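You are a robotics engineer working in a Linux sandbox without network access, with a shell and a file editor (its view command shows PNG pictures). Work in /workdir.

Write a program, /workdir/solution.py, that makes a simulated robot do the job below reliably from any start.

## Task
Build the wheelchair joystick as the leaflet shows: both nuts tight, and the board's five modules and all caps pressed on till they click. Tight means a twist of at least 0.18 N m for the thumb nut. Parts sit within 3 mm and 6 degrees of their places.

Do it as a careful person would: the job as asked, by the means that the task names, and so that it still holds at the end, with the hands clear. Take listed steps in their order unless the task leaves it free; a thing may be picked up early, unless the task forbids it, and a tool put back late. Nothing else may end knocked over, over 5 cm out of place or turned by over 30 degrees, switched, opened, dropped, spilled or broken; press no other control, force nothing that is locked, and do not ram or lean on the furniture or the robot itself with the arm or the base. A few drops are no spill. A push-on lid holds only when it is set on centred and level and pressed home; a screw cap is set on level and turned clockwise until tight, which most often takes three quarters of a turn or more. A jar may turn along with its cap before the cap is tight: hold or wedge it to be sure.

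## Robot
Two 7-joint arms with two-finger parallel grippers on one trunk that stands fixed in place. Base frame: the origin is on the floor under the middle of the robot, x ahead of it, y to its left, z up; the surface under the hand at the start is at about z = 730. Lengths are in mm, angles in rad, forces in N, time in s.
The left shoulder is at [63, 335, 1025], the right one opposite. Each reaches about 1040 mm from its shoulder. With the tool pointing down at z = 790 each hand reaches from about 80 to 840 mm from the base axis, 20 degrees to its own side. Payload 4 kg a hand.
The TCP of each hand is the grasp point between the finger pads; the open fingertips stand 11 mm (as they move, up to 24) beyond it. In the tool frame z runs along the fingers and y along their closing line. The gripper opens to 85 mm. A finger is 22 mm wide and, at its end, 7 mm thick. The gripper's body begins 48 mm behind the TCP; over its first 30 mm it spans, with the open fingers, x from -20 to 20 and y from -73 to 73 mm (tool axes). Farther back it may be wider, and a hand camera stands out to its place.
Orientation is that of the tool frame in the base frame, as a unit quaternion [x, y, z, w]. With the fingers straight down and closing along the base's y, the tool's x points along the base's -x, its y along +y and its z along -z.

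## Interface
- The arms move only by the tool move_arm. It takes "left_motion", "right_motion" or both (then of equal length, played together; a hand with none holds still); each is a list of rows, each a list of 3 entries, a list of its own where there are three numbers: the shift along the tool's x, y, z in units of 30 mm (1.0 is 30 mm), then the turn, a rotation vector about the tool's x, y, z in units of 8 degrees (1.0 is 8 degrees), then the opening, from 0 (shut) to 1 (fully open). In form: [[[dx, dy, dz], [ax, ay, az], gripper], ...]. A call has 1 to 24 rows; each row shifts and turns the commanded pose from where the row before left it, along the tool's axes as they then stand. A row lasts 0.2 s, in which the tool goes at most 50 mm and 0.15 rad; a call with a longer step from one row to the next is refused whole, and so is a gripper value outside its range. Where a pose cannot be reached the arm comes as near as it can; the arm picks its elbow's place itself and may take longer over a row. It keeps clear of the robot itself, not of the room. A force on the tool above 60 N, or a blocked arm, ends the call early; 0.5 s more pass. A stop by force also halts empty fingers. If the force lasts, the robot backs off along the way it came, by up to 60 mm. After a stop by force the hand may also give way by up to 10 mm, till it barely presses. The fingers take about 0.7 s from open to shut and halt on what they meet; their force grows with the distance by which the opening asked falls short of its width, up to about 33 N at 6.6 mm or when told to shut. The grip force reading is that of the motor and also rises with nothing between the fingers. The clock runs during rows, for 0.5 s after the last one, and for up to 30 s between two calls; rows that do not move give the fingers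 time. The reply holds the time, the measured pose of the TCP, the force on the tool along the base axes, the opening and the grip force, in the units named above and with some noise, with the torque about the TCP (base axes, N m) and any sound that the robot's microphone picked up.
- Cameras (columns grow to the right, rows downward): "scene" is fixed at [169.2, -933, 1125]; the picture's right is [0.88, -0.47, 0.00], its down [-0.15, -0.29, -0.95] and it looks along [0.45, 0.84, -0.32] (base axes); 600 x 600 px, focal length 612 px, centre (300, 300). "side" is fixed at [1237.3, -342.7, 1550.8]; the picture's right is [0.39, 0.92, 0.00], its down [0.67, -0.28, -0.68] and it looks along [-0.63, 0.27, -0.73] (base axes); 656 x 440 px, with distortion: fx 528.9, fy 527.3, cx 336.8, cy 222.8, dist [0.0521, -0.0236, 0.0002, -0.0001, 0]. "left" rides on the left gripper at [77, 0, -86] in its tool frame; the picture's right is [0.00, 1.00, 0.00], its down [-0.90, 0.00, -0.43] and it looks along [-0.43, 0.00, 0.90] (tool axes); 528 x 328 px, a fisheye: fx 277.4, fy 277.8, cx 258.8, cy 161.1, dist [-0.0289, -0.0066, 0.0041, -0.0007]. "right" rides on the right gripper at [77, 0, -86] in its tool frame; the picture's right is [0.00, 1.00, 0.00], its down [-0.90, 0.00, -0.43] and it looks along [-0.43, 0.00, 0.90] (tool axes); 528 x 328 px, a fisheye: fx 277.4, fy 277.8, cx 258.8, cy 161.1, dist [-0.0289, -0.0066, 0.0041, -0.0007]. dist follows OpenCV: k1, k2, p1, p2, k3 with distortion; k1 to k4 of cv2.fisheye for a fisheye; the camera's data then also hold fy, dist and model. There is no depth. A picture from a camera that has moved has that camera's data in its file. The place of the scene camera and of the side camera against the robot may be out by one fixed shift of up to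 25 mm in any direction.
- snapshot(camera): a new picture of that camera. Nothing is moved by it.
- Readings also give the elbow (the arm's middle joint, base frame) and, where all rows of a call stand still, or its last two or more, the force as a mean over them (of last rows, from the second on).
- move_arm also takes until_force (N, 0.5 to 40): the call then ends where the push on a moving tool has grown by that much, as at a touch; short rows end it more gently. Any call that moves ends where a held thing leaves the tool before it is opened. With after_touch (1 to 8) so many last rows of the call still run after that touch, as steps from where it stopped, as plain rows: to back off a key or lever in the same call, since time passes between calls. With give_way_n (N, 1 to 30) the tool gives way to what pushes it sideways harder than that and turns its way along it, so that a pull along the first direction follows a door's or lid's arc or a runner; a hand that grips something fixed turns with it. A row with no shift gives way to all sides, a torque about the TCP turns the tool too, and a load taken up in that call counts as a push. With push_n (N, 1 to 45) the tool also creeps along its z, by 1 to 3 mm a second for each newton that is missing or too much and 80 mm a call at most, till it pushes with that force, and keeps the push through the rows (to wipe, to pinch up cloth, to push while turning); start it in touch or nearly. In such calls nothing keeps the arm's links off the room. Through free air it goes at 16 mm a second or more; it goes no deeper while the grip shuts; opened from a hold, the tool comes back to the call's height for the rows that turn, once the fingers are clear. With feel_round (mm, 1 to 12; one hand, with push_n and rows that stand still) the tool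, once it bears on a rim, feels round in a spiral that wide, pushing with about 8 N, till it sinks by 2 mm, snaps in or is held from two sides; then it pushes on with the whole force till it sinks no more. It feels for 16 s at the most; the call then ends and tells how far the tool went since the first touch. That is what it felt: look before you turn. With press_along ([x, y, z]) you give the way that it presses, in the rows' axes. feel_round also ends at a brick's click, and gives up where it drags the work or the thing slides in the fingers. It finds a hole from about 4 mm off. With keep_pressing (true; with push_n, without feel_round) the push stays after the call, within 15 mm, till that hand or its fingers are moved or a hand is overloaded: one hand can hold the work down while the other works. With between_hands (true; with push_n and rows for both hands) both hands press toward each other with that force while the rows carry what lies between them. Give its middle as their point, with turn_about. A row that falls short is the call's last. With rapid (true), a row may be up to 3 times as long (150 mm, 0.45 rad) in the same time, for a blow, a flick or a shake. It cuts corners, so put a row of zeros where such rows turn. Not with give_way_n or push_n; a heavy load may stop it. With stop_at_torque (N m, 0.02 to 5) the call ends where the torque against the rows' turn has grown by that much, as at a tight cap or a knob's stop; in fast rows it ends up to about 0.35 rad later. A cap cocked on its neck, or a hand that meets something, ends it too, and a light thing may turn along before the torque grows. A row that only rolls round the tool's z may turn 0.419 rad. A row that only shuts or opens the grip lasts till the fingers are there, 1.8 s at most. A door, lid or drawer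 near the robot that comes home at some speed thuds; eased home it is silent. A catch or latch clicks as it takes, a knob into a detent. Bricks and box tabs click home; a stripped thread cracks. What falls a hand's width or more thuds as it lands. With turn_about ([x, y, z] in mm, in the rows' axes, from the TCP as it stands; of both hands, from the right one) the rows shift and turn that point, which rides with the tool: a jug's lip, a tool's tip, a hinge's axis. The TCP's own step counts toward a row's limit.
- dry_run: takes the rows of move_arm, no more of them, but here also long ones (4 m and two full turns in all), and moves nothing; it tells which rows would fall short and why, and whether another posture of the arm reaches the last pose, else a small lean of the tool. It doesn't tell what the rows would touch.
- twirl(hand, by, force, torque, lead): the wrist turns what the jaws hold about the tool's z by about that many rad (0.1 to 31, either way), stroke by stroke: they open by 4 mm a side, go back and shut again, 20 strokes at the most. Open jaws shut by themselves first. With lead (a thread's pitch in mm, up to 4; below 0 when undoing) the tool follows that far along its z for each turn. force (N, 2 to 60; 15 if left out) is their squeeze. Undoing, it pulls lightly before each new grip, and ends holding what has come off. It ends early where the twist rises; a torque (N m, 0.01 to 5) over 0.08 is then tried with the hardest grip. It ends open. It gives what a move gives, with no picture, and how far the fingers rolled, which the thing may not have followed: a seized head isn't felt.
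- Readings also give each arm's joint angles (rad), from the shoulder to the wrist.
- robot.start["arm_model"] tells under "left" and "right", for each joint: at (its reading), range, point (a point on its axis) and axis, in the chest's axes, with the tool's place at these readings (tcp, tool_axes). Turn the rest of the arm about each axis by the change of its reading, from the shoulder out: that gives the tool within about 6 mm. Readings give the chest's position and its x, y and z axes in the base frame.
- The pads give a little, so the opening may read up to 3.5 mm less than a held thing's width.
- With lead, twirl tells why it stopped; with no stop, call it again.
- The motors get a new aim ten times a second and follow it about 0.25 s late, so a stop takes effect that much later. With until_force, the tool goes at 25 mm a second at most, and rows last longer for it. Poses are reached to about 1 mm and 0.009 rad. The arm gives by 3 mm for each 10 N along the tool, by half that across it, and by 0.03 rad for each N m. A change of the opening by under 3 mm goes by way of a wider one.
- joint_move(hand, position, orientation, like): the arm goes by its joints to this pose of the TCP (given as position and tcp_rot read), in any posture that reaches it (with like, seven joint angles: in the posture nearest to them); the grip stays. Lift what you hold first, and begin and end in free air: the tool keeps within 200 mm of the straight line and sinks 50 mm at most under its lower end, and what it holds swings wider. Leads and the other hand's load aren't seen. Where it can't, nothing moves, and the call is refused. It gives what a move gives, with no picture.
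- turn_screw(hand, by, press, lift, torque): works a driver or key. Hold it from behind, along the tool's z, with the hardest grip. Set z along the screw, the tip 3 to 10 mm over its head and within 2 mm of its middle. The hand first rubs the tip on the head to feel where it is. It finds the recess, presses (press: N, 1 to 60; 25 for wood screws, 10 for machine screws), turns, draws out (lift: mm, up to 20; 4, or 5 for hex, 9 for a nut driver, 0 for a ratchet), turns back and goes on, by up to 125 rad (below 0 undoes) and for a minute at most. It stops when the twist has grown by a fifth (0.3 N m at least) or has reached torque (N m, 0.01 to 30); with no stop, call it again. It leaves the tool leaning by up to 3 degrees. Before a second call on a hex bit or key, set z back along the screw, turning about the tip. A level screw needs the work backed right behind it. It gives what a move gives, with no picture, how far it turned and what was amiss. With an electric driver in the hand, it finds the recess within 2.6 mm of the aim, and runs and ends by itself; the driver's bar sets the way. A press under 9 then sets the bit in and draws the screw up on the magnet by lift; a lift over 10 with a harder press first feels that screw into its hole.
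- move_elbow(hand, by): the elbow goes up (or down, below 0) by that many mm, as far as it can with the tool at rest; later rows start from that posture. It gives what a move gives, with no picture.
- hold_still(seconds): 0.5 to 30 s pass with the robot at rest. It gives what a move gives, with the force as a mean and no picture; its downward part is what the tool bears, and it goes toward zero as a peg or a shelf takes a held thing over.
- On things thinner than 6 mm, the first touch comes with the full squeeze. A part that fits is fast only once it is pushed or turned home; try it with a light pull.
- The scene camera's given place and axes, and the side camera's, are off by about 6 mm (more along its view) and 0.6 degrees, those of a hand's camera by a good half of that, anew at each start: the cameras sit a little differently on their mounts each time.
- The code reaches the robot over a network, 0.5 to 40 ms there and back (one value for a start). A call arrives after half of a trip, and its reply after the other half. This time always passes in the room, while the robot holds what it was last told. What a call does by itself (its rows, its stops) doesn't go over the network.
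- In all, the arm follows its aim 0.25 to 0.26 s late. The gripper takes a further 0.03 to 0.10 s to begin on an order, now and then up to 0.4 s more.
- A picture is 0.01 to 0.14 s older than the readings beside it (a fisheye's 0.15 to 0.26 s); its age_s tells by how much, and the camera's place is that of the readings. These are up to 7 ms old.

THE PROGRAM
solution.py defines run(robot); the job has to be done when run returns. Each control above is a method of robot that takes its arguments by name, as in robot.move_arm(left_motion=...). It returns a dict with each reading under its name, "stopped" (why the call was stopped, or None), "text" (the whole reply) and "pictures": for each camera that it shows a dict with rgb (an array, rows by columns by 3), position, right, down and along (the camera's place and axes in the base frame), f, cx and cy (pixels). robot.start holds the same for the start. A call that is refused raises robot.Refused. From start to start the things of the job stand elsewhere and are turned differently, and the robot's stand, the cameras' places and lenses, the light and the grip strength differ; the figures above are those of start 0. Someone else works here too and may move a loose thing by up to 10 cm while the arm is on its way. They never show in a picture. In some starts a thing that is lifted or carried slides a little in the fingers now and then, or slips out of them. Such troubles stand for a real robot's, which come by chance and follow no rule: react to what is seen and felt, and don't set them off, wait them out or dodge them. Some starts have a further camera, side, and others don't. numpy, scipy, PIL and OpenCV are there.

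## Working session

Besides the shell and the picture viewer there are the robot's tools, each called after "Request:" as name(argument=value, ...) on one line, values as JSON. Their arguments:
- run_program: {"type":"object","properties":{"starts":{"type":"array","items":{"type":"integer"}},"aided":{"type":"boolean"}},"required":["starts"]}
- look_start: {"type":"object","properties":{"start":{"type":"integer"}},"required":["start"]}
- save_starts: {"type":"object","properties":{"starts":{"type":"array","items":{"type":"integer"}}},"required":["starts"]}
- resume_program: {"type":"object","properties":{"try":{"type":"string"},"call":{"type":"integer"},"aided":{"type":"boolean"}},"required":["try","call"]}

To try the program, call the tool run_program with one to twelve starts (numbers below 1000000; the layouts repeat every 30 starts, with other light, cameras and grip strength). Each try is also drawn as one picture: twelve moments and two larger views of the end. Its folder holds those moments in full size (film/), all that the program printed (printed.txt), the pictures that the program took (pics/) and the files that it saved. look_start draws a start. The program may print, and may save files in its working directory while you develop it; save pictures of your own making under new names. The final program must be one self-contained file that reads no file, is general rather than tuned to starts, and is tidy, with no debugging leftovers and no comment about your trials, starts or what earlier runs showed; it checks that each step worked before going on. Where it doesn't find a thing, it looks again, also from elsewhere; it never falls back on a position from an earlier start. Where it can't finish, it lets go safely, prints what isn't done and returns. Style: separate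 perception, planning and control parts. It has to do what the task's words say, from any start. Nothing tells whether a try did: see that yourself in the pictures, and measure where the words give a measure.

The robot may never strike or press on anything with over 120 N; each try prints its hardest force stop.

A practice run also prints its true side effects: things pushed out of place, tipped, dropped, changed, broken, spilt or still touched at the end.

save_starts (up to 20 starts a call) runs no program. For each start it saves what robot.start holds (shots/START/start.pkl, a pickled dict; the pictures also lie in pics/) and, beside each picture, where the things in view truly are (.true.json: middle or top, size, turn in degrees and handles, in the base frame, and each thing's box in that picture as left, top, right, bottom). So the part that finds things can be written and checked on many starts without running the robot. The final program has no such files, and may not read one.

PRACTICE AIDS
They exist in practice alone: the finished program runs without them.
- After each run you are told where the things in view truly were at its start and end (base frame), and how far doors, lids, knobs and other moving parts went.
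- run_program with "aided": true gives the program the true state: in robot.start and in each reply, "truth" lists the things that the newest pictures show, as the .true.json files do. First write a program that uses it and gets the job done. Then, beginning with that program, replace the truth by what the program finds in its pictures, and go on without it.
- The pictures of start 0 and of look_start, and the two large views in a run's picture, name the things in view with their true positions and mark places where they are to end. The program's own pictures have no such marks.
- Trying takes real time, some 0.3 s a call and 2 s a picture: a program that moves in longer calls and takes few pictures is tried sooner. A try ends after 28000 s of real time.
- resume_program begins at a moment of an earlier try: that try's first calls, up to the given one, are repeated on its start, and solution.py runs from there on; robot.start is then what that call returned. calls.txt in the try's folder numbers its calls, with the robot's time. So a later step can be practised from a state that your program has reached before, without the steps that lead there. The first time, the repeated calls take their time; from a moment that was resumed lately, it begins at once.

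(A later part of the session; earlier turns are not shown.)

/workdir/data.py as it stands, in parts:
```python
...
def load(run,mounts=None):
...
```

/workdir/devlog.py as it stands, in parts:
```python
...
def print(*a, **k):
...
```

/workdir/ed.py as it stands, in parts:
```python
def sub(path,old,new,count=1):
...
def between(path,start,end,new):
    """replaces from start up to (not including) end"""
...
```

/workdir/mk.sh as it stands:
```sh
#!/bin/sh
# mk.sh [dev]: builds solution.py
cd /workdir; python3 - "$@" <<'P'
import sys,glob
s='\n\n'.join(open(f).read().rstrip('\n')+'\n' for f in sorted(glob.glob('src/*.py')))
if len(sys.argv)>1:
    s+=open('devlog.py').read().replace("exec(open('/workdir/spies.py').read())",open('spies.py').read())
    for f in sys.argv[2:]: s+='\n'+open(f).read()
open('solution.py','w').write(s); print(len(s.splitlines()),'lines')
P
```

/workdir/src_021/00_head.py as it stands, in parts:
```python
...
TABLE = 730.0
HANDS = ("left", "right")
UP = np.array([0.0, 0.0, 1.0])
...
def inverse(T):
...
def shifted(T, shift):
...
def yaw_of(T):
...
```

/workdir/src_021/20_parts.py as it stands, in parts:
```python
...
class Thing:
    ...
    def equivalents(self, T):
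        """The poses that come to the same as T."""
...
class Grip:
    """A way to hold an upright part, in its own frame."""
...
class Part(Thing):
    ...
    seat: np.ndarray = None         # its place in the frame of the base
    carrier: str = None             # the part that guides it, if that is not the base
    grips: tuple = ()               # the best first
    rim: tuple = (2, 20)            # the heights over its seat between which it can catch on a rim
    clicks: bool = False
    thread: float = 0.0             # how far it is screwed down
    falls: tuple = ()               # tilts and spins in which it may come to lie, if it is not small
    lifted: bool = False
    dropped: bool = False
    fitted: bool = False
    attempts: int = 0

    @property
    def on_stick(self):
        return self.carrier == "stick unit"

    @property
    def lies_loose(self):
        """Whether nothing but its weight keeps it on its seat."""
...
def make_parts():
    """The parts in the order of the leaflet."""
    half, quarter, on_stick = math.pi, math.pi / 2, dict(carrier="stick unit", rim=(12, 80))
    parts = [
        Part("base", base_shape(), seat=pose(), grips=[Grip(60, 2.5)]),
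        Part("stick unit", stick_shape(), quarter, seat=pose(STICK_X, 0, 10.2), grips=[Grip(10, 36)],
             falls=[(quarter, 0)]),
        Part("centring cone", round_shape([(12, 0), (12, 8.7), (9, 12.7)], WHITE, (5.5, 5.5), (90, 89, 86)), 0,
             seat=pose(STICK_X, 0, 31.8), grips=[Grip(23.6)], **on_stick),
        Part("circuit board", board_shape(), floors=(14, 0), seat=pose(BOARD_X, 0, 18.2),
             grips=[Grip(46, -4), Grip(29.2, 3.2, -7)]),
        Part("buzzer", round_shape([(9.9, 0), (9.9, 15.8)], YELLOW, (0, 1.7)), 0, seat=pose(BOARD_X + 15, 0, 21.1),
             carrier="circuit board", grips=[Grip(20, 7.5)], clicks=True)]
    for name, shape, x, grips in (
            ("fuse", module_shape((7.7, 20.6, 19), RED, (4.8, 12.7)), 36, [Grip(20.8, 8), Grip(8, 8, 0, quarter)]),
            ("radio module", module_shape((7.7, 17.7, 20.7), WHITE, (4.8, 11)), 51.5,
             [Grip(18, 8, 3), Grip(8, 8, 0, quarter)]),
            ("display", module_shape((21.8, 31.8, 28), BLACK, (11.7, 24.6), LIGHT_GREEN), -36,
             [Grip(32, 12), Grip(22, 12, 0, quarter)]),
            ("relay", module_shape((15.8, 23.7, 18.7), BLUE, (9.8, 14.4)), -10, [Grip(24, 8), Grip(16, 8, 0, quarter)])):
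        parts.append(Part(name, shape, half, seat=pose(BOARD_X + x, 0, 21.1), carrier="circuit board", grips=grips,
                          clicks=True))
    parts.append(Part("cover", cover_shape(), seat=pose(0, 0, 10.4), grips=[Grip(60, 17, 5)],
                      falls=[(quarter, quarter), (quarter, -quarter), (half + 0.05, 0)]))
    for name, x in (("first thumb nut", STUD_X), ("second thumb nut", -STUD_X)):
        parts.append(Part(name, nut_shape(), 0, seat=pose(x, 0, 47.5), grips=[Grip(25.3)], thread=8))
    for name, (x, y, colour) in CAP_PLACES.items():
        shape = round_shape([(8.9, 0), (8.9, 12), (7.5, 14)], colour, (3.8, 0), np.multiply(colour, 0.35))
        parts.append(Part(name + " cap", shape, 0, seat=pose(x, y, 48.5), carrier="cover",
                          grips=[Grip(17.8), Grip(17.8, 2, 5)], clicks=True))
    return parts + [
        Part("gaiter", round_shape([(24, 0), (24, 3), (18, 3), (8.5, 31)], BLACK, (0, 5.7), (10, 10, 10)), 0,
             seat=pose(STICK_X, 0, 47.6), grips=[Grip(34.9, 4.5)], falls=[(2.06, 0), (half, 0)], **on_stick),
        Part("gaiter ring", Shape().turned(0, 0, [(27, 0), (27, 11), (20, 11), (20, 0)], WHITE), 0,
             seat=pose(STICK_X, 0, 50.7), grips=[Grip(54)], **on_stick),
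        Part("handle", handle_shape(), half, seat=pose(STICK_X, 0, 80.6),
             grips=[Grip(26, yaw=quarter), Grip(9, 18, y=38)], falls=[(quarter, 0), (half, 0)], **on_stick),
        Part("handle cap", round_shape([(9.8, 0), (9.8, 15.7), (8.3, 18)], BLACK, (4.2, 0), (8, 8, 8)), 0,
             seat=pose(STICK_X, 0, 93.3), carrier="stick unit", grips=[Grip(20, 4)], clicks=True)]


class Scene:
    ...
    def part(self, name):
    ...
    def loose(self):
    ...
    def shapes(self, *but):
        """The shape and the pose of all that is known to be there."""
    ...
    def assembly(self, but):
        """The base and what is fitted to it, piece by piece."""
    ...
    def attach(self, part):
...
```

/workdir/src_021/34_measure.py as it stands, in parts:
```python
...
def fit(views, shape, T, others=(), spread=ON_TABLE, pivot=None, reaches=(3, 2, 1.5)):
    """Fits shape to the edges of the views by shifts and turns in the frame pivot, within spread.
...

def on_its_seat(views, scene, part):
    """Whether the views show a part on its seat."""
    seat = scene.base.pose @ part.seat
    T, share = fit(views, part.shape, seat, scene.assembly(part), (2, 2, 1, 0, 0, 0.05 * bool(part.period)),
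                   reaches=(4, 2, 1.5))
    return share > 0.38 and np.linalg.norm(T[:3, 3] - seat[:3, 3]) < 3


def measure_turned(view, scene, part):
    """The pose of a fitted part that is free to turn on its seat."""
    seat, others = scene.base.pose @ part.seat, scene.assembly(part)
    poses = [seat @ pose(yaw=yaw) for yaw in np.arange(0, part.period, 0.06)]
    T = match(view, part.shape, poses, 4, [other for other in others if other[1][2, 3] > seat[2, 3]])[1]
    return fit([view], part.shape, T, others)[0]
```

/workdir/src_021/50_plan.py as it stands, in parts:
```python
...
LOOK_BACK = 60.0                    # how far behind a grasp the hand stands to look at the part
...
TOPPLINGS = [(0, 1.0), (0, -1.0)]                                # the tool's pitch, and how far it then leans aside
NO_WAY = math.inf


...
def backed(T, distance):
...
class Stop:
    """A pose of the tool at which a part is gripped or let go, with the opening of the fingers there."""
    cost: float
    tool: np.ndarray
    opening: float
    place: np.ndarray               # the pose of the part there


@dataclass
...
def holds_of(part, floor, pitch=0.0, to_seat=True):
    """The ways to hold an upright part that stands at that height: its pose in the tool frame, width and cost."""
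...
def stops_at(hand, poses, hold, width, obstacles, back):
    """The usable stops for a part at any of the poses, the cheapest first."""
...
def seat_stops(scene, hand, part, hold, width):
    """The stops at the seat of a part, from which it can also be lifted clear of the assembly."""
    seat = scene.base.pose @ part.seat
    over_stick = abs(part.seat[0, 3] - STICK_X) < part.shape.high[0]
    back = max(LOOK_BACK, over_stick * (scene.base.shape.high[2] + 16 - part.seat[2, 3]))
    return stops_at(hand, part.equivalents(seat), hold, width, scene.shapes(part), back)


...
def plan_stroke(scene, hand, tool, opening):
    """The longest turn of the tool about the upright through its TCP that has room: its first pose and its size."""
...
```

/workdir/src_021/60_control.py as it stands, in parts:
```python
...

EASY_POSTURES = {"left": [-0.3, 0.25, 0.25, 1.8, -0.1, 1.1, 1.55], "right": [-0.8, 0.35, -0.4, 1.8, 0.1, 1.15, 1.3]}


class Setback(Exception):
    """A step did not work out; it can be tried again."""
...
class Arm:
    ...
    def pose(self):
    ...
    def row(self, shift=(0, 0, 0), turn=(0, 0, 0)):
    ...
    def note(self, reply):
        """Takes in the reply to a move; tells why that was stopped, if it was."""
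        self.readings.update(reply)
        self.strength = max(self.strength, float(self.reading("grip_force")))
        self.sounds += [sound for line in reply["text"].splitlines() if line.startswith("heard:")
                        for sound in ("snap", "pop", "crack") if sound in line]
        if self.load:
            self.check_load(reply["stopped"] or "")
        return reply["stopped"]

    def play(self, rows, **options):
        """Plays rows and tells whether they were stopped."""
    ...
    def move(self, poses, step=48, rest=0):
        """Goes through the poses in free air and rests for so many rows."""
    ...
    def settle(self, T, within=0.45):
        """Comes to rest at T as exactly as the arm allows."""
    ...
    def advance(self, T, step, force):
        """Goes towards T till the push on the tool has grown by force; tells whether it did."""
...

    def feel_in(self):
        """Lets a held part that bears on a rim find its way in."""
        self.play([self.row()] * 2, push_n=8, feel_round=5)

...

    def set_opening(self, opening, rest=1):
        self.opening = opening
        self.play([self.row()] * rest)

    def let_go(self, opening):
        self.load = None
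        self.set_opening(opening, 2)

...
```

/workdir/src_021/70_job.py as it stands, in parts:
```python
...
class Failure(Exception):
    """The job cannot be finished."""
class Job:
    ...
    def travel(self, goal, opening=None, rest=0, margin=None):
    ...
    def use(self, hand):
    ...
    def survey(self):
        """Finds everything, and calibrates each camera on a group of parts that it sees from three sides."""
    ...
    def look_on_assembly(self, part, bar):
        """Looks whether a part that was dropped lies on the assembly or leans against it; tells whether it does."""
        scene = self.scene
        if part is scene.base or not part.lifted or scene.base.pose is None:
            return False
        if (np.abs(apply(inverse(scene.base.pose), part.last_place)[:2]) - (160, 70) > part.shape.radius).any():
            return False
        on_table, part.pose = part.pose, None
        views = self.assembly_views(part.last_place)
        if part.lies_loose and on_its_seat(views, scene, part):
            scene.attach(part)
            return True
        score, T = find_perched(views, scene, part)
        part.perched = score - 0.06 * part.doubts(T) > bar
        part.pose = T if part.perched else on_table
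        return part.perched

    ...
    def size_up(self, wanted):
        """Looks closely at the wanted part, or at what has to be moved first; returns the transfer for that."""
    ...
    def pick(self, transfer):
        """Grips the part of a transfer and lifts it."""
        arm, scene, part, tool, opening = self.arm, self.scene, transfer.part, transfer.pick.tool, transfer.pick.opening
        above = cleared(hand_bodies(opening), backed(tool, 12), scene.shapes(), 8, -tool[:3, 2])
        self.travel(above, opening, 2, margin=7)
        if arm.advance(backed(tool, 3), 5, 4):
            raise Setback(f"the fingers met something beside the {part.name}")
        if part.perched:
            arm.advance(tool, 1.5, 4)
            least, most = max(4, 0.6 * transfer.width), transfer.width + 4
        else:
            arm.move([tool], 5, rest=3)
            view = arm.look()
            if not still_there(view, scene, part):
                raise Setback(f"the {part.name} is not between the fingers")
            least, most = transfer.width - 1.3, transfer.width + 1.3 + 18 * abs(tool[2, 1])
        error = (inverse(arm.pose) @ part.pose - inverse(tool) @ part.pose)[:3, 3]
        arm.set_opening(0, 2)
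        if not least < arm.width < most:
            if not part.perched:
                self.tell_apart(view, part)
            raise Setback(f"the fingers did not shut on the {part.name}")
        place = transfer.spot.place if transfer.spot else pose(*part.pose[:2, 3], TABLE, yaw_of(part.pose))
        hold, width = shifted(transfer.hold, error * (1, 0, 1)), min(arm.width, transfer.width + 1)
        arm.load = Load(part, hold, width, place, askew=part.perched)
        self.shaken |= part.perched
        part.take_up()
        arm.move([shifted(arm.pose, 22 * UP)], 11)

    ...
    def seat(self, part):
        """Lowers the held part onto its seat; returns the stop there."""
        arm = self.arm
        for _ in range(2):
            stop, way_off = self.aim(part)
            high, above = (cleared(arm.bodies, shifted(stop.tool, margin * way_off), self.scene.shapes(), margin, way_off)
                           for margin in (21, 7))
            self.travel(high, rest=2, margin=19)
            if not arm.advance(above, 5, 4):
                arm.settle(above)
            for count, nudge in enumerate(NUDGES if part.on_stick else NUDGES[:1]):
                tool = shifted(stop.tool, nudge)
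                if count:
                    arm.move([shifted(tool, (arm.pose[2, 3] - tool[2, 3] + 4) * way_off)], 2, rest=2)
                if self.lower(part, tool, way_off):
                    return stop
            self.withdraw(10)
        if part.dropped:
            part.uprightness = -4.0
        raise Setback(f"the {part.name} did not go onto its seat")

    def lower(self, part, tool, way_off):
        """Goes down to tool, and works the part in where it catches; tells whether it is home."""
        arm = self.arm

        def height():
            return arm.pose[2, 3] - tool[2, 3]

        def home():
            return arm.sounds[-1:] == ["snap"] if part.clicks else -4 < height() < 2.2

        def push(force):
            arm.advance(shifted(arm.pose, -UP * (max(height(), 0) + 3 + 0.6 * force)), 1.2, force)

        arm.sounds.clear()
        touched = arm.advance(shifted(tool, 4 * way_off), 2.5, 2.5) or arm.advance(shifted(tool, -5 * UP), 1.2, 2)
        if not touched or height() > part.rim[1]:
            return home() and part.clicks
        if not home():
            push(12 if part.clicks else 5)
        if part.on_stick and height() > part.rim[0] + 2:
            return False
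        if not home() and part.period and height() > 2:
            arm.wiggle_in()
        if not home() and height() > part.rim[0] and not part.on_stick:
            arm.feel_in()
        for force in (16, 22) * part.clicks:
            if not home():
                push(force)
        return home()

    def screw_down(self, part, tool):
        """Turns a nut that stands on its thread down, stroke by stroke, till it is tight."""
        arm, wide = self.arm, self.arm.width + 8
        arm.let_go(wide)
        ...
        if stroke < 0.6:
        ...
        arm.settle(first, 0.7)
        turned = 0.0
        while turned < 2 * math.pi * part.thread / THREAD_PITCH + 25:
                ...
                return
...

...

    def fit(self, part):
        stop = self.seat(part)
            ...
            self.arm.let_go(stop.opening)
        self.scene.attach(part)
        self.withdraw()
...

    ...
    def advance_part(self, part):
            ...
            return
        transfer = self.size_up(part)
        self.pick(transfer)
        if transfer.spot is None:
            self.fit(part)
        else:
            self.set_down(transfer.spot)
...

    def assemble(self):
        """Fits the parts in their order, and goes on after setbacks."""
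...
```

```bash
cd /workdir && export OMP_NUM_THREADS=1 OPENBLAS_NUM_THREADS=1 && cat > e1.py <<'E'
from ed import *
# parts
sub('20_parts.py','grips=[Grip(23.6)]','grips=[Grip(24.3)]')
sub('20_parts.py','grips=[Grip(34.9, 4.5)]','grips=[Grip(34.7, 4.5)]')
sub('20_parts.py','grips=[Grip(54)]','grips=[Grip(53.7)]')
sub('20_parts.py','grips=[Grip(25.3)]','grips=[Grip(25.5)]')
sub('20_parts.py','''    dropped: bool = False
''','''    dropped: bool = False
    on_stud: bool = False           # a nut that was found on its stud, but is not known to be tight
''')
# measuring
between('34_measure.py','def on_its_seat','def measure_turned','''def on_its_seat(views, scene, part):
    """Whether the views show a part on its seat, or a nut anywhere on its thread."""
    for rise in np.arange(0, part.thread + 1, 4):
        seat = shifted(scene.base.pose @ part.seat, rise * UP)
        T, share = fit(views, part.shape, seat, scene.assembly(part), (2, 2, 1, 0, 0, 0.05 * bool(part.period)),
                       reaches=(4, 2, 1.5))
        if share > 0.38 and np.linalg.norm(T[:3, 3] - seat[:3, 3]) < 3:
            return True
    return False


''')
# planning
sub('50_plan.py','''    place: np.ndarray               # the pose of the part there
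''','''    place: np.ndarray               # the pose of the part there
    stroke: float = 0.0             # how far the tool has room to turn clockwise from there, at a nut
''')
sub('50_plan.py','''    return stops_at(hand, part.equivalents(seat), hold, width, scene.shapes(part), back)
''','''    if not part.thread:
        return stops_at(hand, part.equivalents(seat), hold, width, scene.shapes(part), back)
    first, stroke = plan_stroke(scene, hand, shifted(seat @ inverse(hold), NUT_RISE * UP), width + NUT_SPARE)
    stops = stops_at(hand, [pose(*seat[:3, 3], yaw_of(first @ hold))], hold, width, scene.shapes(part), back)
    return [replace(stop, opening=width + NUT_SPARE, stroke=stroke) for stop in stops if stroke > 0.6]
''')
sub('50_plan.py','''NO_WAY = math.inf
''','''NUT_RISE, NUT_SPARE = 2.0, 8.0      # how much higher and wider than on a tight nut the fingers stand between strokes
NO_WAY = math.inf
''')
# control
between('60_control.py','    def feel_in(self):','    def set_opening','''    def press(self, rows, force, **options):
        """Plays rows while pushing along the tool with that force, and takes back what the arm has given."""
        if not self.play(rows, push_n=force, **options):
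            self.play([self.row((0, 0, -GIVE * force))])

    def feel_in(self):
        """Lets a held part that bears on a rim find its way in."""
        self.press([self.row()] * 2, 8, feel_round=5)

    def wiggle_in(self):
        """Frees a held part that binds, by small turns under a light push."""
        self.press([self.row(turn=(0, 0, turn)) for turn in (0.02, -0.02, -0.02, 0.02) * 3] + [self.row()], 8)

    def twist_in(self, angles, force):
        """Lets a held nut slide onto its stud, by turning it through the angles under a light push."""
        self.press([self.row(turn=(0, 0, angle / 8)) for angle in angles for _ in range(8)] + [self.row()], force)

''')
sub('60_control.py','''        self.load = None
        self.set_opening(opening, 2)''','''        if self.load:
            self.load.part.last_place, self.load = self.pose[:3, 3], None
        self.set_opening(opening, 2)''')
sub('60_control.py','''-0.4, 1.8, 0.1, 1.15, 1.3]}
''','''-0.4, 1.8, 0.1, 1.15, 1.3]}
GIVE = 0.55     # how far the aim of a tool lies beyond it for each newton of a steady push
''')
# job
sub('70_job.py','''        if part.lies_loose and on_its_seat(views, scene, part):
            scene.attach(part)
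            return True
''','''        if not part.clicks and on_its_seat(views, scene, part):
            part.on_stud = bool(part.thread)
            if part.lies_loose:
                scene.attach(part)
            return True
''')
sub('70_job.py',"transfer.width - 1.3, transfer.width + 1.3 + 18","transfer.width - 1.8, transfer.width + 1.8 + 18")
sub('70_job.py',"min(arm.width, transfer.width + 1)","min(arm.width, transfer.width + 1.3)")
sub('70_job.py','''                if self.lower(part, tool, way_off):
''','''                if self.start_nut(stop) if part.thread else self.lower(part, tool, way_off):
''')
sub('70_job.py','''        touched = arm.advance(shifted(tool, 4 * way_off), 2.5, 2.5) or arm.advance(shifted(tool, -5 * UP), 1.2, 2)
        if not touched or height() > part.rim[1]:
''','''        if not self.touch_down(tool, way_off) or height() > part.rim[1]:
''')
sub('70_job.py','''    def lower(self, part, tool, way_off):''','''    def touch_down(self, tool, way_off=UP):
        """Goes down to a little beyond tool, ever more gently; tells whether something was touched."""
        arm = self.arm
        return arm.advance(shifted(tool, 4 * way_off), 2.5, 2.5) or arm.advance(shifted(tool, -5 * UP), 1.2, 2)

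    def lower(self, part, tool, way_off):''')
between('70_job.py','    def screw_down(self','        turned = 0.0','''    def start_nut(self, stop):
        """Sets the held nut on its stud and gives it a first turn; tells whether it is down, or holds a light pull."""
        arm, angle = self.arm, min(stop.stroke, 1.1)
        if not self.touch_down(stop.tool) or arm.pose[2, 3] > stop.tool[2, 3] + 14:
            return False
        for angles, force in (([angle], 4), ([-angle, angle], 7)):
            arm.twist_in(angles, force)
            if arm.pose[2, 3] < stop.tool[2, 3] + 2.2:
                return True
        return arm.advance(shifted(arm.pose, 6 * UP), 1, 2.5)

    def reach_nut(self, part):
        """Takes an open hand down round a nut that is on its stud; returns the stop there."""
        hold, width, _ = next(holds_of(part, TABLE))
        options = [(stop, hand) for hand in HANDS for stop in seat_stops(self.scene, hand, part, hold, width)]
        if not options:
            raise Failure(f"the {part.name} cannot be reached")
        stop, hand = min(options, key=lambda option: option[0].cost)
        stop.tool, part.on_stud = shifted(stop.tool, UP * part.thread), False
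        self.use(hand)
        self.travel(backed(stop.tool, LOOK_BACK), stop.opening, rest=2)
        if self.arm.advance(stop.tool, 5, 4):
            raise Setback(f"the fingers met something beside the {part.name}")
        return stop

    def screw_down(self, part, stop):
        """Turns a nut that stands between the open fingers down its thread, stroke by stroke, till it is tight."""
        arm, stroke, wide = self.arm, stop.stroke, stop.opening
        first = shifted(stop.tool, UP * (NUT_RISE - part.thread))
        arm.move([first], 5, rest=2)
        arm.settle(first, 0.7)
''')
between('70_job.py','    def fit(self, part):','        self.scene.attach(part)','''    def fit(self, part, stop):
        """Lets go of a part on its seat, screws it down if it is a nut, and looks at the result."""
        self.arm.let_go(stop.opening)
        if part.thread:
            self.screw_down(part, stop)
''')
sub('70_job.py','''        transfer = self.size_up(part)
        self.pick(transfer)
        if transfer.spot is None:
            self.fit(part)
''','''        if part.on_stud:
            self.fit(part, self.reach_nut(part))
            return
        transfer = self.size_up(part)
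        self.pick(transfer)
        if transfer.spot is None:
            self.fit(part, self.seat(part))
''')
E
python3 e1.py; sed -n '/def screw_down/,/def recover/p' src/70_job.py; sed -i '/^Job.screw_down/d' x3.py; (python3 t35.py 0 2 3 7 17 > tmp/b.txt 2>&1; python3 t35.py 18 21 22 6 27 >> tmp/b.txt 2>&1) & python3 fake.py 1 2>&1 | tail -5 | cut -c1-250; wait; cat tmp/b.txt | cut -c1-220
```

```text
    def screw_down(self, part, stop):
        """Turns a nut that stands between the open fingers down its thread, stroke by stroke, till it is tight."""
        arm, stroke, wide = self.arm, stop.stroke, stop.opening
        first = shifted(stop.tool, UP * (NUT_RISE - part.thread))
        arm.move([first], 5, rest=2)
        arm.settle(first, 0.7)
        turned = 0.0
        while turned < 2 * math.pi * part.thread / THREAD_PITCH + 25:
            stopped, angle = self.stroke(first, stroke, wide, stop_at_torque=0.1)
            turned += max(2 * stopped, angle)
            if stopped and self.tighten(first, stroke, wide):
                return
        raise Failure(f"the {part.name} did not get tight")

    def stroke(self, first, angle, wide, **options):
        """Grips, turns clockwise, opens and turns back to first; tells whether and after how far it was stopped."""
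        arm = self.arm
        stopped = arm.turn(angle, 0, **options)
        if arm.width < wide - 14:
            raise Setback("the nut is no longer between the fingers")
        turned = roll_of(arm.hand, first) - roll_of(arm.hand, arm.pose)
        arm.turn(-turned or 0.01, wide)
        return stopped, turned

    def tighten(self, first, stroke, wide):
        """Turns a seated nut till the fingers slip on it, more often with a weak grip; tells whether it is tight."""
        for _ in range(round(np.interp(self.arm.strength, (24, 34), (12, 3)))):
            self.stroke(first, min(stroke, 2.4), wide)
        tight = self.arm.meets_twist(TIGHT, min(stroke, 1.2))
        self.arm.move([first], 5, rest=1)
        return tight

    def fit(self, part, stop):
        """Lets go of a part on its seat, screws it down if it is a nut, and looks at the result."""
        self.arm.let_go(stop.opening)
        if part.thread:
            self.screw_down(part, stop)
        self.scene.attach(part)
        self.withdraw()
        view = self.arm.look()
        if self.measure(view, self.scene.base) and part.lies_loose and not on_its_seat([view], self.scene, part):
            self.scene.detach(part)
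            raise Setback(f"the {part.name} is not on its seat")

    def recover(self):
Fitted the gaiter ring.
Fitted the handle.
Fitted the handle cap.
The joystick is built.
LAYOUT 1 cpu 284 t 876 snaps 99 lifts 69 bad [] hits {}
0 45s ['base', 'circuit board', 'buzzer', 'fuse', 'radio module', 'cover', 'red cap', 'yellow cap', 'gaiter']
2 39s ['centring cone', 'circuit board', 'fuse', 'radio module', 'relay', 'cover', 'green cap', 'yellow cap']
3 58s ['circuit board', 'buzzer', 'radio module', 'display', 'relay', 'cover', 'second thumb nut', 'gaiter ring', 'handle(3.1)']
7 45s ['circuit board', 'fuse', 'radio module', 'display', 'cover', 'first thumb nut', 'blue cap', 'yellow cap']
17 33s ['base', 'centring cone', 'circuit board', 'buzzer', 'cover', 'green cap', 'handle cap']
18 32s ['base', 'cover(3.6)', 'handle']
21 40s ['display', 'relay', 'gaiter', 'handle', 'handle cap']
22 51s ['circuit board', 'buzzer', 'radio module', 'display', 'relay', 'cover', 'second thumb nut', 'green cap', 'yellow cap']
6 51s ['buzzer', 'radio module', 'relay', 'blue cap', 'red cap', 'yellow cap']
27 34s ['centring cone', 'cover', 'blue cap', 'red cap', 'gaiter ring']
```

```bash
cd /workdir && cat > x5.py <<'E'
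# nut experiment: offsets, pull test, forced setbacks
_C = dict(n=0, at=None)
_start_nut = Job.start_nut
def _test_start(self, stop):
    rng = _C['rng']; a = rng.uniform(0, 6.28); size = rng.choice([0, 0.6, 1.0])
    ok = _start_nut(self, replace(stop, tool=shifted(stop.tool, (size * math.cos(a), size * math.sin(a), 0))))
    h = self.arm.pose[2, 3] - stop.tool[2, 3]; pull = None
    if ok and rng.random() < 0.5:
        pull = self.arm.advance(shifted(self.arm.pose, 6 * UP), 1, 2.5), round(self.arm.pose[2, 3] - stop.tool[2, 3], 1)
        if not pull[0]: ok = _start_nut(self, stop)
    print('START', size, ok, 'height %.1f' % h, 'pull', pull)
    _C['n'] = 0; _C['at'] = rng.choice([1, 6, 12, 999])
    return ok
Job.start_nut = _test_start
_stroke = Job.stroke
def _test_stroke(self, *a, **k):
    _C['n'] += 1
    if _C['n'] == _C['at']: raise Setback('FORCED at stroke %d' % _C['n'])
    return _stroke(self, *a, **k)
Job.stroke = _test_stroke
def _build(self):
    self.survey(); sc = self.scene; loose = sc.loose
    _C['rng'] = np.random.default_rng(int(abs(self.arm.mount.pose[0, 3]) * 1e4))
    def waiting():
        if _sys._getframe(1).f_code.co_name == 'assemble': return [p for p in loose() if p is sc.base or p.name in ('stick unit', 'cover') or p.thread]
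        return loose()
    sc.loose = waiting
    self.assemble()
Job.build = _build
E
./mk.sh dev x5.py
```

```text
2480 lines
```

Request:
run_program(starts=[95,100,114,118,62,63,77,82], aided=true)

```text
start 95: the program ran to its end; ended at 659 s after 287 calls; force stops 0; side effects: none; picture: runs/023_start95/film.png
truly, at the start (base frame, mm): joystick base middle [503.0, 45.0, 760.0], turned -109.0 degrees; stick unit middle [392.0, 36.0, 777.0], turned 30.0 degrees; centring cone middle [632.0, -2.0, 736.0], turned -41.0 degrees; stick gaiter middle [661.0, -302.0, 745.0], turned 9.0 degrees; gaiter ring middle [576.0, -166.0, 735.0], turned 100.0 degrees; goalpost handle middle [571.0, -361.0, 748.0], turned -112.0 degrees; circuit board middle [523.0, 250.0, 748.0], turned -102.0 degrees; joystick cover middle [694.0, 273.0, 752.0], turned -88.0 degrees; handle cap middle [376.0, -243.0, 739.0], turned -107.0 degrees; plug-in fuse middle [541.0, 492.0, 739.0], turned 177.0 degrees; radio module middle [735.0, 87.0, 740.0], turned -99.0 degrees; buzzer middle [789.0, 280.0, 738.0], turned -32.0 degrees; relay middle [520.0, 401.0, 739.0], turned -50.0 degrees; display middle [411.0, 342.0, 744.0], turned 21.0 degrees; thumb nut middle [553.0, -255.0, 737.0], turned -118.0 degrees; thumb nut middle [744.0, -76.0, 737.0], turned -78.0 degrees
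truly, at the end (base frame, mm): joystick base middle [504.0, 46.0, 760.0], turned -111.0 degrees; stick unit middle [524.0, 97.0, 787.0], turned 68.0 degrees; centring cone middle [632.0, -2.0, 736.0], turned -41.0 degrees; stick gaiter middle [661.0, -302.0, 745.0], turned 9.0 degrees; gaiter ring middle [576.0, -166.0, 735.0], turned 100.0 degrees; goalpost handle middle [571.0, -361.0, 748.0], turned -112.0 degrees; circuit board middle [523.0, 250.0, 748.0], turned -102.0 degrees; joystick cover middle [504.0, 45.0, 762.0], turned -111.0 degrees; handle cap middle [376.0, -243.0, 739.0], turned -107.0 degrees; plug-in fuse middle [541.0, 492.0, 739.0], turned 177.0 degrees; radio module middle [735.0, 87.0, 740.0], turned -99.0 degrees; buzzer middle [789.0, 280.0, 738.0], turned -32.0 degrees; relay middle [520.0, 401.0, 739.0], turned -50.0 degrees; display middle [411.0, 342.0, 744.0], turned 21.0 degrees; thumb nut middle [467.0, -50.0, 785.0], turned -110.0 degrees; thumb nut middle [540.0, 141.0, 785.0], turned 28.0 degrees
Fitted the stick unit.
Setback: the cover has been moved.
Fitted the cover.
START 0.6 True height -0.1 pull None
Setback: FORCED at stroke 1.
Fitted the first thumb nut.
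START 0.0 True height -0.4 pull None
Setback: FORCED at stroke 1.
Fitted the second thumb nut.
The joystick is built.
time 659 calls 287 pics 45 cpu 112

start 100: the program ran to its end; ended at 606 s after 253 calls; force stops 0; side effects: none; picture: runs/023_start100/film.png
truly, at the start (base frame, mm): joystick base middle [583.0, 61.0, 760.0], turned 95.0 degrees; stick unit middle [454.0, 199.0, 777.0], turned -25.0 degrees; centring cone middle [443.0, 372.0, 736.0], turned 21.0 degrees; stick gaiter middle [588.0, -207.0, 745.0], turned -89.0 degrees; gaiter ring middle [702.0, -208.0, 735.0], turned -111.0 degrees; goalpost handle middle [683.0, -308.0, 748.0], turned 179.0 degrees; circuit board middle [629.0, 291.0, 748.0], turned -102.0 degrees; joystick cover middle [733.0, 360.0, 752.0], turned -93.0 degrees; handle cap middle [740.0, -40.0, 739.0], turned -93.0 degrees; plug-in fuse middle [477.0, 456.0, 739.0], turned 30.0 degrees; radio module middle [503.0, 119.0, 740.0], turned -169.0 degrees; buzzer middle [559.0, 367.0, 738.0], turned -87.0 degrees; relay middle [479.0, 284.0, 739.0], turned -52.0 degrees; display middle [525.0, 417.0, 744.0], turned -88.0 degrees; thumb nut middle [706.0, 168.0, 737.0], turned -167.0 degrees; thumb nut middle [508.0, 72.0, 737.0], turned 146.0 degrees
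truly, at the end (base frame, mm): joystick base middle [583.0, 61.0, 760.0], turned 94.0 degrees; stick unit middle [587.0, 6.0, 787.0], turned 4.0 degrees; centring cone middle [443.0, 372.0, 736.0], turned 21.0 degrees; stick gaiter middle [588.0, -207.0, 745.0], turned -89.0 degrees; gaiter ring middle [702.0, -208.0, 735.0], turned -111.0 degrees; goalpost handle middle [683.0, -308.0, 748.0], turned 179.0 degrees; circuit board middle [629.0, 291.0, 748.0], turned -102.0 degrees; joystick cover middle [583.0, 60.0, 762.0], turned 94.0 degrees; handle cap middle [740.0, -40.0, 739.0], turned -93.0 degrees; plug-in fuse middle [477.0, 456.0, 739.0], turned 30.0 degrees; radio module middle [503.0, 119.0, 740.0], turned -169.0 degrees; buzzer middle [559.0, 367.0, 738.0], turned -87.0 degrees; relay middle [479.0, 284.0, 739.0], turned -52.0 degrees; display middle [525.0, 417.0, 744.0], turned -88.0 degrees; thumb nut middle [576.0, 163.0, 785.0], turned 163.0 degrees; thumb nut middle [590.0, -41.0, 785.0], turned 24.0 degrees
Fitted the stick unit.
Fitted the cover.
START 0.0 True height -0.5 pull None
Setback: FORCED at stroke 12.
Fitted the first thumb nut.
START 0.0 True height -0.0 pull (True, np.float64(-0.0))
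Fitted the second thumb nut.
The joystick is built.
time 606 calls 253 pics 36 cpu 85

start 114: the program ran to its end; ended at 577 s after 241 calls; force stops 0; side effects: none; picture: runs/023_start114/film.png
truly, at the start (base frame, mm): joystick base middle [504.0, 110.0, 760.0], turned 43.0 degrees; stick unit middle [493.0, 282.0, 777.0], turned -43.0 degrees; centring cone middle [687.0, 57.0, 736.0], turned 127.0 degrees; stick gaiter middle [719.0, -68.0, 745.0], turned 61.0 degrees; gaiter ring middle [733.0, -467.0, 735.0], turned 152.0 degrees; goalpost handle middle [460.0, -445.0, 748.0], turned 123.0 degrees; circuit board middle [602.0, 321.0, 748.0], turned -115.0 degrees; joystick cover middle [726.0, 290.0, 752.0], turned -78.0 degrees; handle cap middle [427.0, -169.0, 739.0], turned 66.0 degrees; plug-in fuse middle [421.0, 379.0, 739.0], turned -7.0 degrees; radio module middle [755.0, 125.0, 740.0], turned 149.0 degrees; buzzer middle [472.0, 414.0, 738.0], turned 179.0 degrees; relay middle [603.0, 438.0, 739.0], turned -178.0 degrees; display middle [741.0, 521.0, 744.0], turned 46.0 degrees; thumb nut middle [595.0, -48.0, 737.0], turned -118.0 degrees; thumb nut middle [682.0, -147.0, 737.0], turned -145.0 degrees
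truly, at the end (base frame, mm): joystick base middle [503.0, 114.0, 760.0], turned 41.0 degrees; stick unit middle [461.0, 78.0, 787.0], turned -49.0 degrees; centring cone middle [687.0, 57.0, 736.0], turned 127.0 degrees; stick gaiter middle [719.0, -68.0, 745.0], turned 61.0 degrees; gaiter ring middle [733.0, -467.0, 735.0], turned 152.0 degrees; goalpost handle middle [460.0, -445.0, 748.0], turned 123.0 degrees; circuit board middle [602.0, 321.0, 748.0], turned -115.0 degrees; joystick cover middle [503.0, 115.0, 762.0], turned 41.0 degrees; handle cap middle [427.0, -169.0, 739.0], turned 66.0 degrees; plug-in fuse middle [421.0, 379.0, 739.0], turned -7.0 degrees; radio module middle [755.0, 125.0, 740.0], turned 149.0 degrees; buzzer middle [472.0, 414.0, 738.0], turned 179.0 degrees; relay middle [603.0, 438.0, 739.0], turned -178.0 degrees; display middle [741.0, 521.0, 744.0], turned 46.0 degrees; thumb nut middle [579.0, 181.0, 785.0], turned -176.0 degrees; thumb nut middle [426.0, 47.0, 785.0], turned -173.0 degrees
Fitted the stick unit.
Fitted the cover.
START 0.6 True height 0.3 pull (True, np.float64(0.3))
Setback: FORCED at stroke 1.
Fitted the first thumb nut.
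START 1.0 True height 0.1 pull (True, np.float64(0.1))
Setback: FORCED at stroke 1.
Fitted the second thumb nut.
The joystick is built.
time 577 calls 241 pics 41 cpu 86

start 118: the program ran to its end; ended at 271 s after 66 calls; force stops 0; side effects: none; picture: runs/023_start118/film.png
truly, at the start (base frame, mm): joystick base middle [515.0, -60.0, 760.0], turned -90.0 degrees; stick unit middle [393.0, -226.0, 777.0], turned 21.0 degrees; centring cone middle [595.0, -150.0, 736.0], turned -89.0 degrees; stick gaiter middle [389.0, -348.0, 745.0], turned -66.0 degrees; gaiter ring middle [613.0, -294.0, 735.0], turned -44.0 degrees; goalpost handle middle [502.0, -342.0, 748.0], turned 19.0 degrees; circuit board middle [494.0, 210.0, 748.0], turned -108.0 degrees; joystick cover middle [639.0, 117.0, 752.0], turned -88.0 degrees; handle cap middle [320.0, -373.0, 739.0], turned 106.0 degrees; plug-in fuse middle [332.0, -172.0, 739.0], turned 38.0 degrees; radio module middle [394.0, 288.0, 740.0], turned -10.0 degrees; buzzer middle [394.0, -16.0, 738.0], turned 115.0 degrees; relay middle [616.0, 285.0, 739.0], turned -44.0 degrees; display middle [571.0, 117.0, 744.0], turned 140.0 degrees; thumb nut middle [613.0, -73.0, 737.0], turned -23.0 degrees; thumb nut middle [435.0, -506.0, 737.0], turned -122.0 degrees
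truly, at the end (base frame, mm): joystick base middle [515.0, -60.0, 760.0], turned -90.0 degrees; stick unit middle [393.0, -226.0, 777.0], turned 21.0 degrees; centring cone middle [595.0, -150.0, 736.0], turned -89.0 degrees; stick gaiter middle [389.0, -348.0, 745.0], turned -66.0 degrees; gaiter ring middle [613.0, -294.0, 735.0], turned -44.0 degrees; goalpost handle middle [502.0, -342.0, 748.0], turned 19.0 degrees; circuit board middle [494.0, 210.0, 748.0], turned -108.0 degrees; joystick cover middle [639.0, 117.0, 752.0], turned -88.0 degrees; handle cap middle [320.0, -373.0, 739.0], turned 106.0 degrees; plug-in fuse middle [332.0, -172.0, 739.0], turned 38.0 degrees; radio module middle [394.0, 288.0, 740.0], turned -10.0 degrees; buzzer middle [394.0, -16.0, 738.0], turned 115.0 degrees; relay middle [616.0, 285.0, 739.0], turned -44.0 degrees; display middle [571.0, 117.0, 744.0], turned 140.0 degrees; thumb nut middle [613.0, -73.0, 737.0], turned -23.0 degrees; thumb nut middle [435.0, -506.0, 737.0], turned -122.0 degrees
Stopped: the base was not found. Not fitted: stick unit, centring cone, circuit board, buzzer, fuse, radio module, display, relay, cover, first thumb nut, second thumb nut, blue cap, red cap, green cap, yellow cap, gaiter, gaiter ring, handle, handle cap.
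time 271 calls 66 pics 30 cpu 159

start 62: the program ran to its end; ended at 619 s after 256 calls; force stops 0; side effects: none; picture: runs/023_start62/film.png
truly, at the start (base frame, mm): joystick base middle [650.0, -119.0, 760.0], turned -93.0 degrees; stick unit middle [515.0, -28.0, 777.0], turned 135.0 degrees; centring cone middle [728.0, -80.0, 736.0], turned 85.0 degrees; stick gaiter middle [451.0, -185.0, 745.0], turned -57.0 degrees; gaiter ring middle [599.0, -457.0, 735.0], turned -90.0 degrees; goalpost handle middle [438.0, -480.0, 748.0], turned 115.0 degrees; circuit board middle [547.0, 190.0, 748.0], turned -86.0 degrees; joystick cover middle [656.0, 146.0, 752.0], turned -84.0 degrees; handle cap middle [713.0, -368.0, 739.0], turned 87.0 degrees; plug-in fuse middle [402.0, 403.0, 739.0], turned 20.0 degrees; radio module middle [741.0, 100.0, 740.0], turned -80.0 degrees; buzzer middle [586.0, 17.0, 738.0], turned -175.0 degrees; relay middle [512.0, 288.0, 739.0], turned 124.0 degrees; display middle [475.0, 99.0, 744.0], turned 166.0 degrees; thumb nut middle [498.0, -258.0, 737.0], turned 50.0 degrees; thumb nut middle [544.0, -363.0, 737.0], turned 8.0 degrees
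truly, at the end (base frame, mm): joystick base middle [649.0, -118.0, 760.0], turned -95.0 degrees; stick unit middle [653.0, -64.0, 787.0], turned 85.0 degrees; centring cone middle [728.0, -80.0, 736.0], turned 85.0 degrees; stick gaiter middle [451.0, -185.0, 745.0], turned -57.0 degrees; gaiter ring middle [599.0, -457.0, 735.0], turned -90.0 degrees; goalpost handle middle [438.0, -480.0, 748.0], turned 115.0 degrees; circuit board middle [547.0, 190.0, 748.0], turned -86.0 degrees; joystick cover middle [649.0, -118.0, 762.0], turned -95.0 degrees; handle cap middle [713.0, -368.0, 739.0], turned 87.0 degrees; plug-in fuse middle [402.0, 403.0, 739.0], turned 20.0 degrees; radio module middle [741.0, 100.0, 740.0], turned -80.0 degrees; buzzer middle [586.0, 17.0, 738.0], turned -175.0 degrees; relay middle [512.0, 288.0, 739.0], turned 124.0 degrees; display middle [475.0, 99.0, 744.0], turned 166.0 degrees; thumb nut middle [641.0, -219.0, 785.0], turned -1.0 degrees; thumb nut middle [657.0, -16.0, 785.0], turned -14.0 degrees
Fitted the stick unit.
Fitted the cover.
START 1.0 True height -0.0 pull (True, np.float64(-0.0))
Fitted the first thumb nut.
START 0.6 True height 0.1 pull None
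Setback: FORCED at stroke 1.
Fitted the second thumb nut.
The joystick is built.
time 619 calls 256 pics 35 cpu 96

start 63: the program ran to its end; ended at 477 s after 154 calls; force stops 0; side effects: none; picture: runs/023_start63/film.png
truly, at the start (base frame, mm): joystick base middle [654.0, -46.0, 760.0], turned -92.0 degrees; stick unit middle [522.0, 3.0, 777.0], turned 4.0 degrees; centring cone middle [489.0, -67.0, 736.0], turned -153.0 degrees; stick gaiter middle [497.0, -234.0, 745.0], turned 173.0 degrees; gaiter ring middle [762.0, -70.0, 735.0], turned 56.0 degrees; goalpost handle middle [863.0, -379.0, 748.0], turned -172.0 degrees; circuit board middle [635.0, 256.0, 748.0], turned -103.0 degrees; joystick cover middle [824.0, 221.0, 752.0], turned -168.0 degrees; handle cap middle [507.0, -123.0, 739.0], turned -109.0 degrees; plug-in fuse middle [469.0, 154.0, 739.0], turned -142.0 degrees; radio module middle [647.0, 372.0, 740.0], turned 142.0 degrees; buzzer middle [504.0, 255.0, 738.0], turned -99.0 degrees; relay middle [635.0, 125.0, 739.0], turned -54.0 degrees; display middle [554.0, 260.0, 744.0], turned -156.0 degrees; thumb nut middle [649.0, -219.0, 737.0], turned -174.0 degrees; thumb nut middle [784.0, -546.0, 737.0], turned 39.0 degrees
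truly, at the end (base frame, mm): joystick base middle [641.0, -55.0, 760.0], turned -91.0 degrees; stick unit middle [642.0, 18.0, 779.0], turned 0.0 degrees; centring cone middle [489.0, -67.0, 736.0], turned -153.0 degrees; stick gaiter middle [497.0, -234.0, 745.0], turned 173.0 degrees; gaiter ring middle [762.0, -70.0, 735.0], turned 56.0 degrees; goalpost handle middle [863.0, -379.0, 748.0], turned -172.0 degrees; circuit board middle [635.0, 256.0, 748.0], turned -103.0 degrees; joystick cover middle [651.0, -42.0, 779.0], turned 103.0 degrees; handle cap middle [507.0, -123.0, 739.0], turned -109.0 degrees; plug-in fuse middle [469.0, 154.0, 739.0], turned -142.0 degrees; radio module middle [647.0, 372.0, 740.0], turned 142.0 degrees; buzzer middle [504.0, 255.0, 738.0], turned -99.0 degrees; relay middle [635.0, 125.0, 739.0], turned -54.0 degrees; display middle [554.0, 260.0, 744.0], turned -156.0 degrees; thumb nut middle [649.0, -219.0, 737.0], turned -174.0 degrees; thumb nut middle [784.0, -546.0, 737.0], turned 39.0 degrees
Fitted the stick unit.
Setback: the cover has been moved.
Setback: the base is not where it was.
Stopped: the base was not found. Not fitted: centring cone, circuit board, buzzer, fuse, radio module, display, relay, cover, first thumb nut, second thumb nut, blue cap, red cap, green cap, yellow cap, gaiter, gaiter ring, handle, handle cap.
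time 477 calls 154 pics 46 cpu 214

start 77: the program ran to its end; ended at 746 s after 315 calls; force stops 0; side effects: none; picture: runs/023_start77/film.png
truly, at the start (base frame, mm): joystick base middle [678.0, -178.0, 760.0], turned 9.0 degrees; stick unit middle [517.0, -66.0, 777.0], turned -88.0 degrees; centring cone middle [678.0, 306.0, 736.0], turned -55.0 degrees; stick gaiter middle [487.0, -273.0, 745.0], turned -26.0 degrees; gaiter ring middle [510.0, -466.0, 735.0], turned -33.0 degrees; goalpost handle middle [603.0, -541.0, 748.0], turned -44.0 degrees; circuit board middle [637.0, 153.0, 748.0], turned -98.0 degrees; joystick cover middle [751.0, 150.0, 752.0], turned -97.0 degrees; handle cap middle [773.0, -393.0, 739.0], turned 11.0 degrees; plug-in fuse middle [642.0, -89.0, 739.0], turned -5.0 degrees; radio module middle [627.0, 46.0, 740.0], turned -98.0 degrees; buzzer middle [482.0, 258.0, 738.0], turned -159.0 degrees; relay middle [549.0, 161.0, 739.0], turned -41.0 degrees; display middle [486.0, 136.0, 744.0], turned -116.0 degrees; thumb nut middle [538.0, -376.0, 737.0], turned -177.0 degrees; thumb nut middle [627.0, -356.0, 737.0], turned 16.0 degrees
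truly, at the end (base frame, mm): joystick base middle [606.0, -182.0, 760.0], turned -6.0 degrees; stick unit middle [551.0, -176.0, 787.0], turned -97.0 degrees; centring cone middle [678.0, 306.0, 736.0], turned -55.0 degrees; stick gaiter middle [487.0, -273.0, 745.0], turned -26.0 degrees; gaiter ring middle [510.0, -466.0, 735.0], turned -33.0 degrees; goalpost handle middle [603.0, -541.0, 748.0], turned -44.0 degrees; circuit board middle [637.0, 153.0, 748.0], turned -98.0 degrees; joystick cover middle [607.0, -182.0, 762.0], turned -6.0 degrees; handle cap middle [773.0, -393.0, 739.0], turned 11.0 degrees; plug-in fuse middle [642.0, -89.0, 739.0], turned -5.0 degrees; radio module middle [627.0, 46.0, 740.0], turned -98.0 degrees; buzzer middle [482.0, 258.0, 738.0], turned -159.0 degrees; relay middle [549.0, 161.0, 739.0], turned -41.0 degrees; display middle [486.0, 136.0, 744.0], turned -116.0 degrees; thumb nut middle [707.0, -193.0, 785.0], turned 162.0 degrees; thumb nut middle [504.0, -171.0, 785.0], turned -7.0 degrees
Setback: the base slipped out of the fingers.
Fitted the stick unit.
Setback: the cover did not go onto its seat.
Fitted the cover.
START 0.0 True height 0.2 pull (True, np.float64(0.2))
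Fitted the first thumb nut.
START 1.0 True height -0.5 pull (True, np.float64(-0.6))
Setback: FORCED at stroke 6.
Fitted the second thumb nut.
The joystick is built.
time 746 calls 315 pics 47 cpu 125

start 82: the program ran to its end; ended at 696 s after 283 calls; force stops 0; side effects: none; picture: runs/023_start82/film.png
truly, at the start (base frame, mm): joystick base middle [634.0, -74.0, 760.0], turned -91.0 degrees; stick unit middle [498.0, -129.0, 777.0], turned 167.0 degrees; centring cone middle [530.0, 2.0, 736.0], turned 56.0 degrees; stick gaiter middle [449.0, -416.0, 745.0], turned -156.0 degrees; gaiter ring middle [572.0, -264.0, 735.0], turned 13.0 degrees; goalpost handle middle [517.0, -474.0, 748.0], turned -178.0 degrees; circuit board middle [510.0, 240.0, 748.0], turned -103.0 degrees; joystick cover middle [772.0, 139.0, 752.0], turned -88.0 degrees; handle cap middle [662.0, -329.0, 739.0], turned -60.0 degrees; plug-in fuse middle [513.0, -35.0, 739.0], turned 85.0 degrees; radio module middle [702.0, 72.0, 740.0], turned 128.0 degrees; buzzer middle [445.0, 379.0, 738.0], turned -133.0 degrees; relay middle [677.0, 204.0, 739.0], turned -72.0 degrees; display middle [739.0, 324.0, 744.0], turned 19.0 degrees; thumb nut middle [524.0, -384.0, 737.0], turned -162.0 degrees; thumb nut middle [810.0, -362.0, 737.0], turned 144.0 degrees
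truly, at the end (base frame, mm): joystick base middle [633.0, -73.0, 760.0], turned -93.0 degrees; stick unit middle [635.0, -19.0, 787.0], turned 177.0 degrees; centring cone middle [530.0, 2.0, 736.0], turned 56.0 degrees; stick gaiter middle [449.0, -416.0, 745.0], turned -156.0 degrees; gaiter ring middle [572.0, -264.0, 735.0], turned 13.0 degrees; goalpost handle middle [517.0, -474.0, 748.0], turned -178.0 degrees; circuit board middle [510.0, 240.0, 748.0], turned -103.0 degrees; joystick cover middle [633.0, -74.0, 762.0], turned -93.0 degrees; handle cap middle [662.0, -329.0, 739.0], turned -60.0 degrees; plug-in fuse middle [513.0, -35.0, 739.0], turned 85.0 degrees; radio module middle [702.0, 72.0, 740.0], turned 128.0 degrees; buzzer middle [445.0, 379.0, 738.0], turned -133.0 degrees; relay middle [677.0, 204.0, 739.0], turned -72.0 degrees; display middle [739.0, 324.0, 744.0], turned 19.0 degrees; thumb nut middle [638.0, 29.0, 785.0], turned -158.0 degrees; thumb nut middle [628.0, -175.0, 785.0], turned -103.0 degrees
Fitted the stick unit.
Fitted the cover.
START 0.6 True height -0.4 pull (True, np.float64(-0.4))
Fitted the first thumb nut.
START 0.6 True height -0.1 pull None
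Setback: FORCED at stroke 12.
Fitted the second thumb nut.
The joystick is built.
time 696 calls 283 pics 37 cpu 95
```

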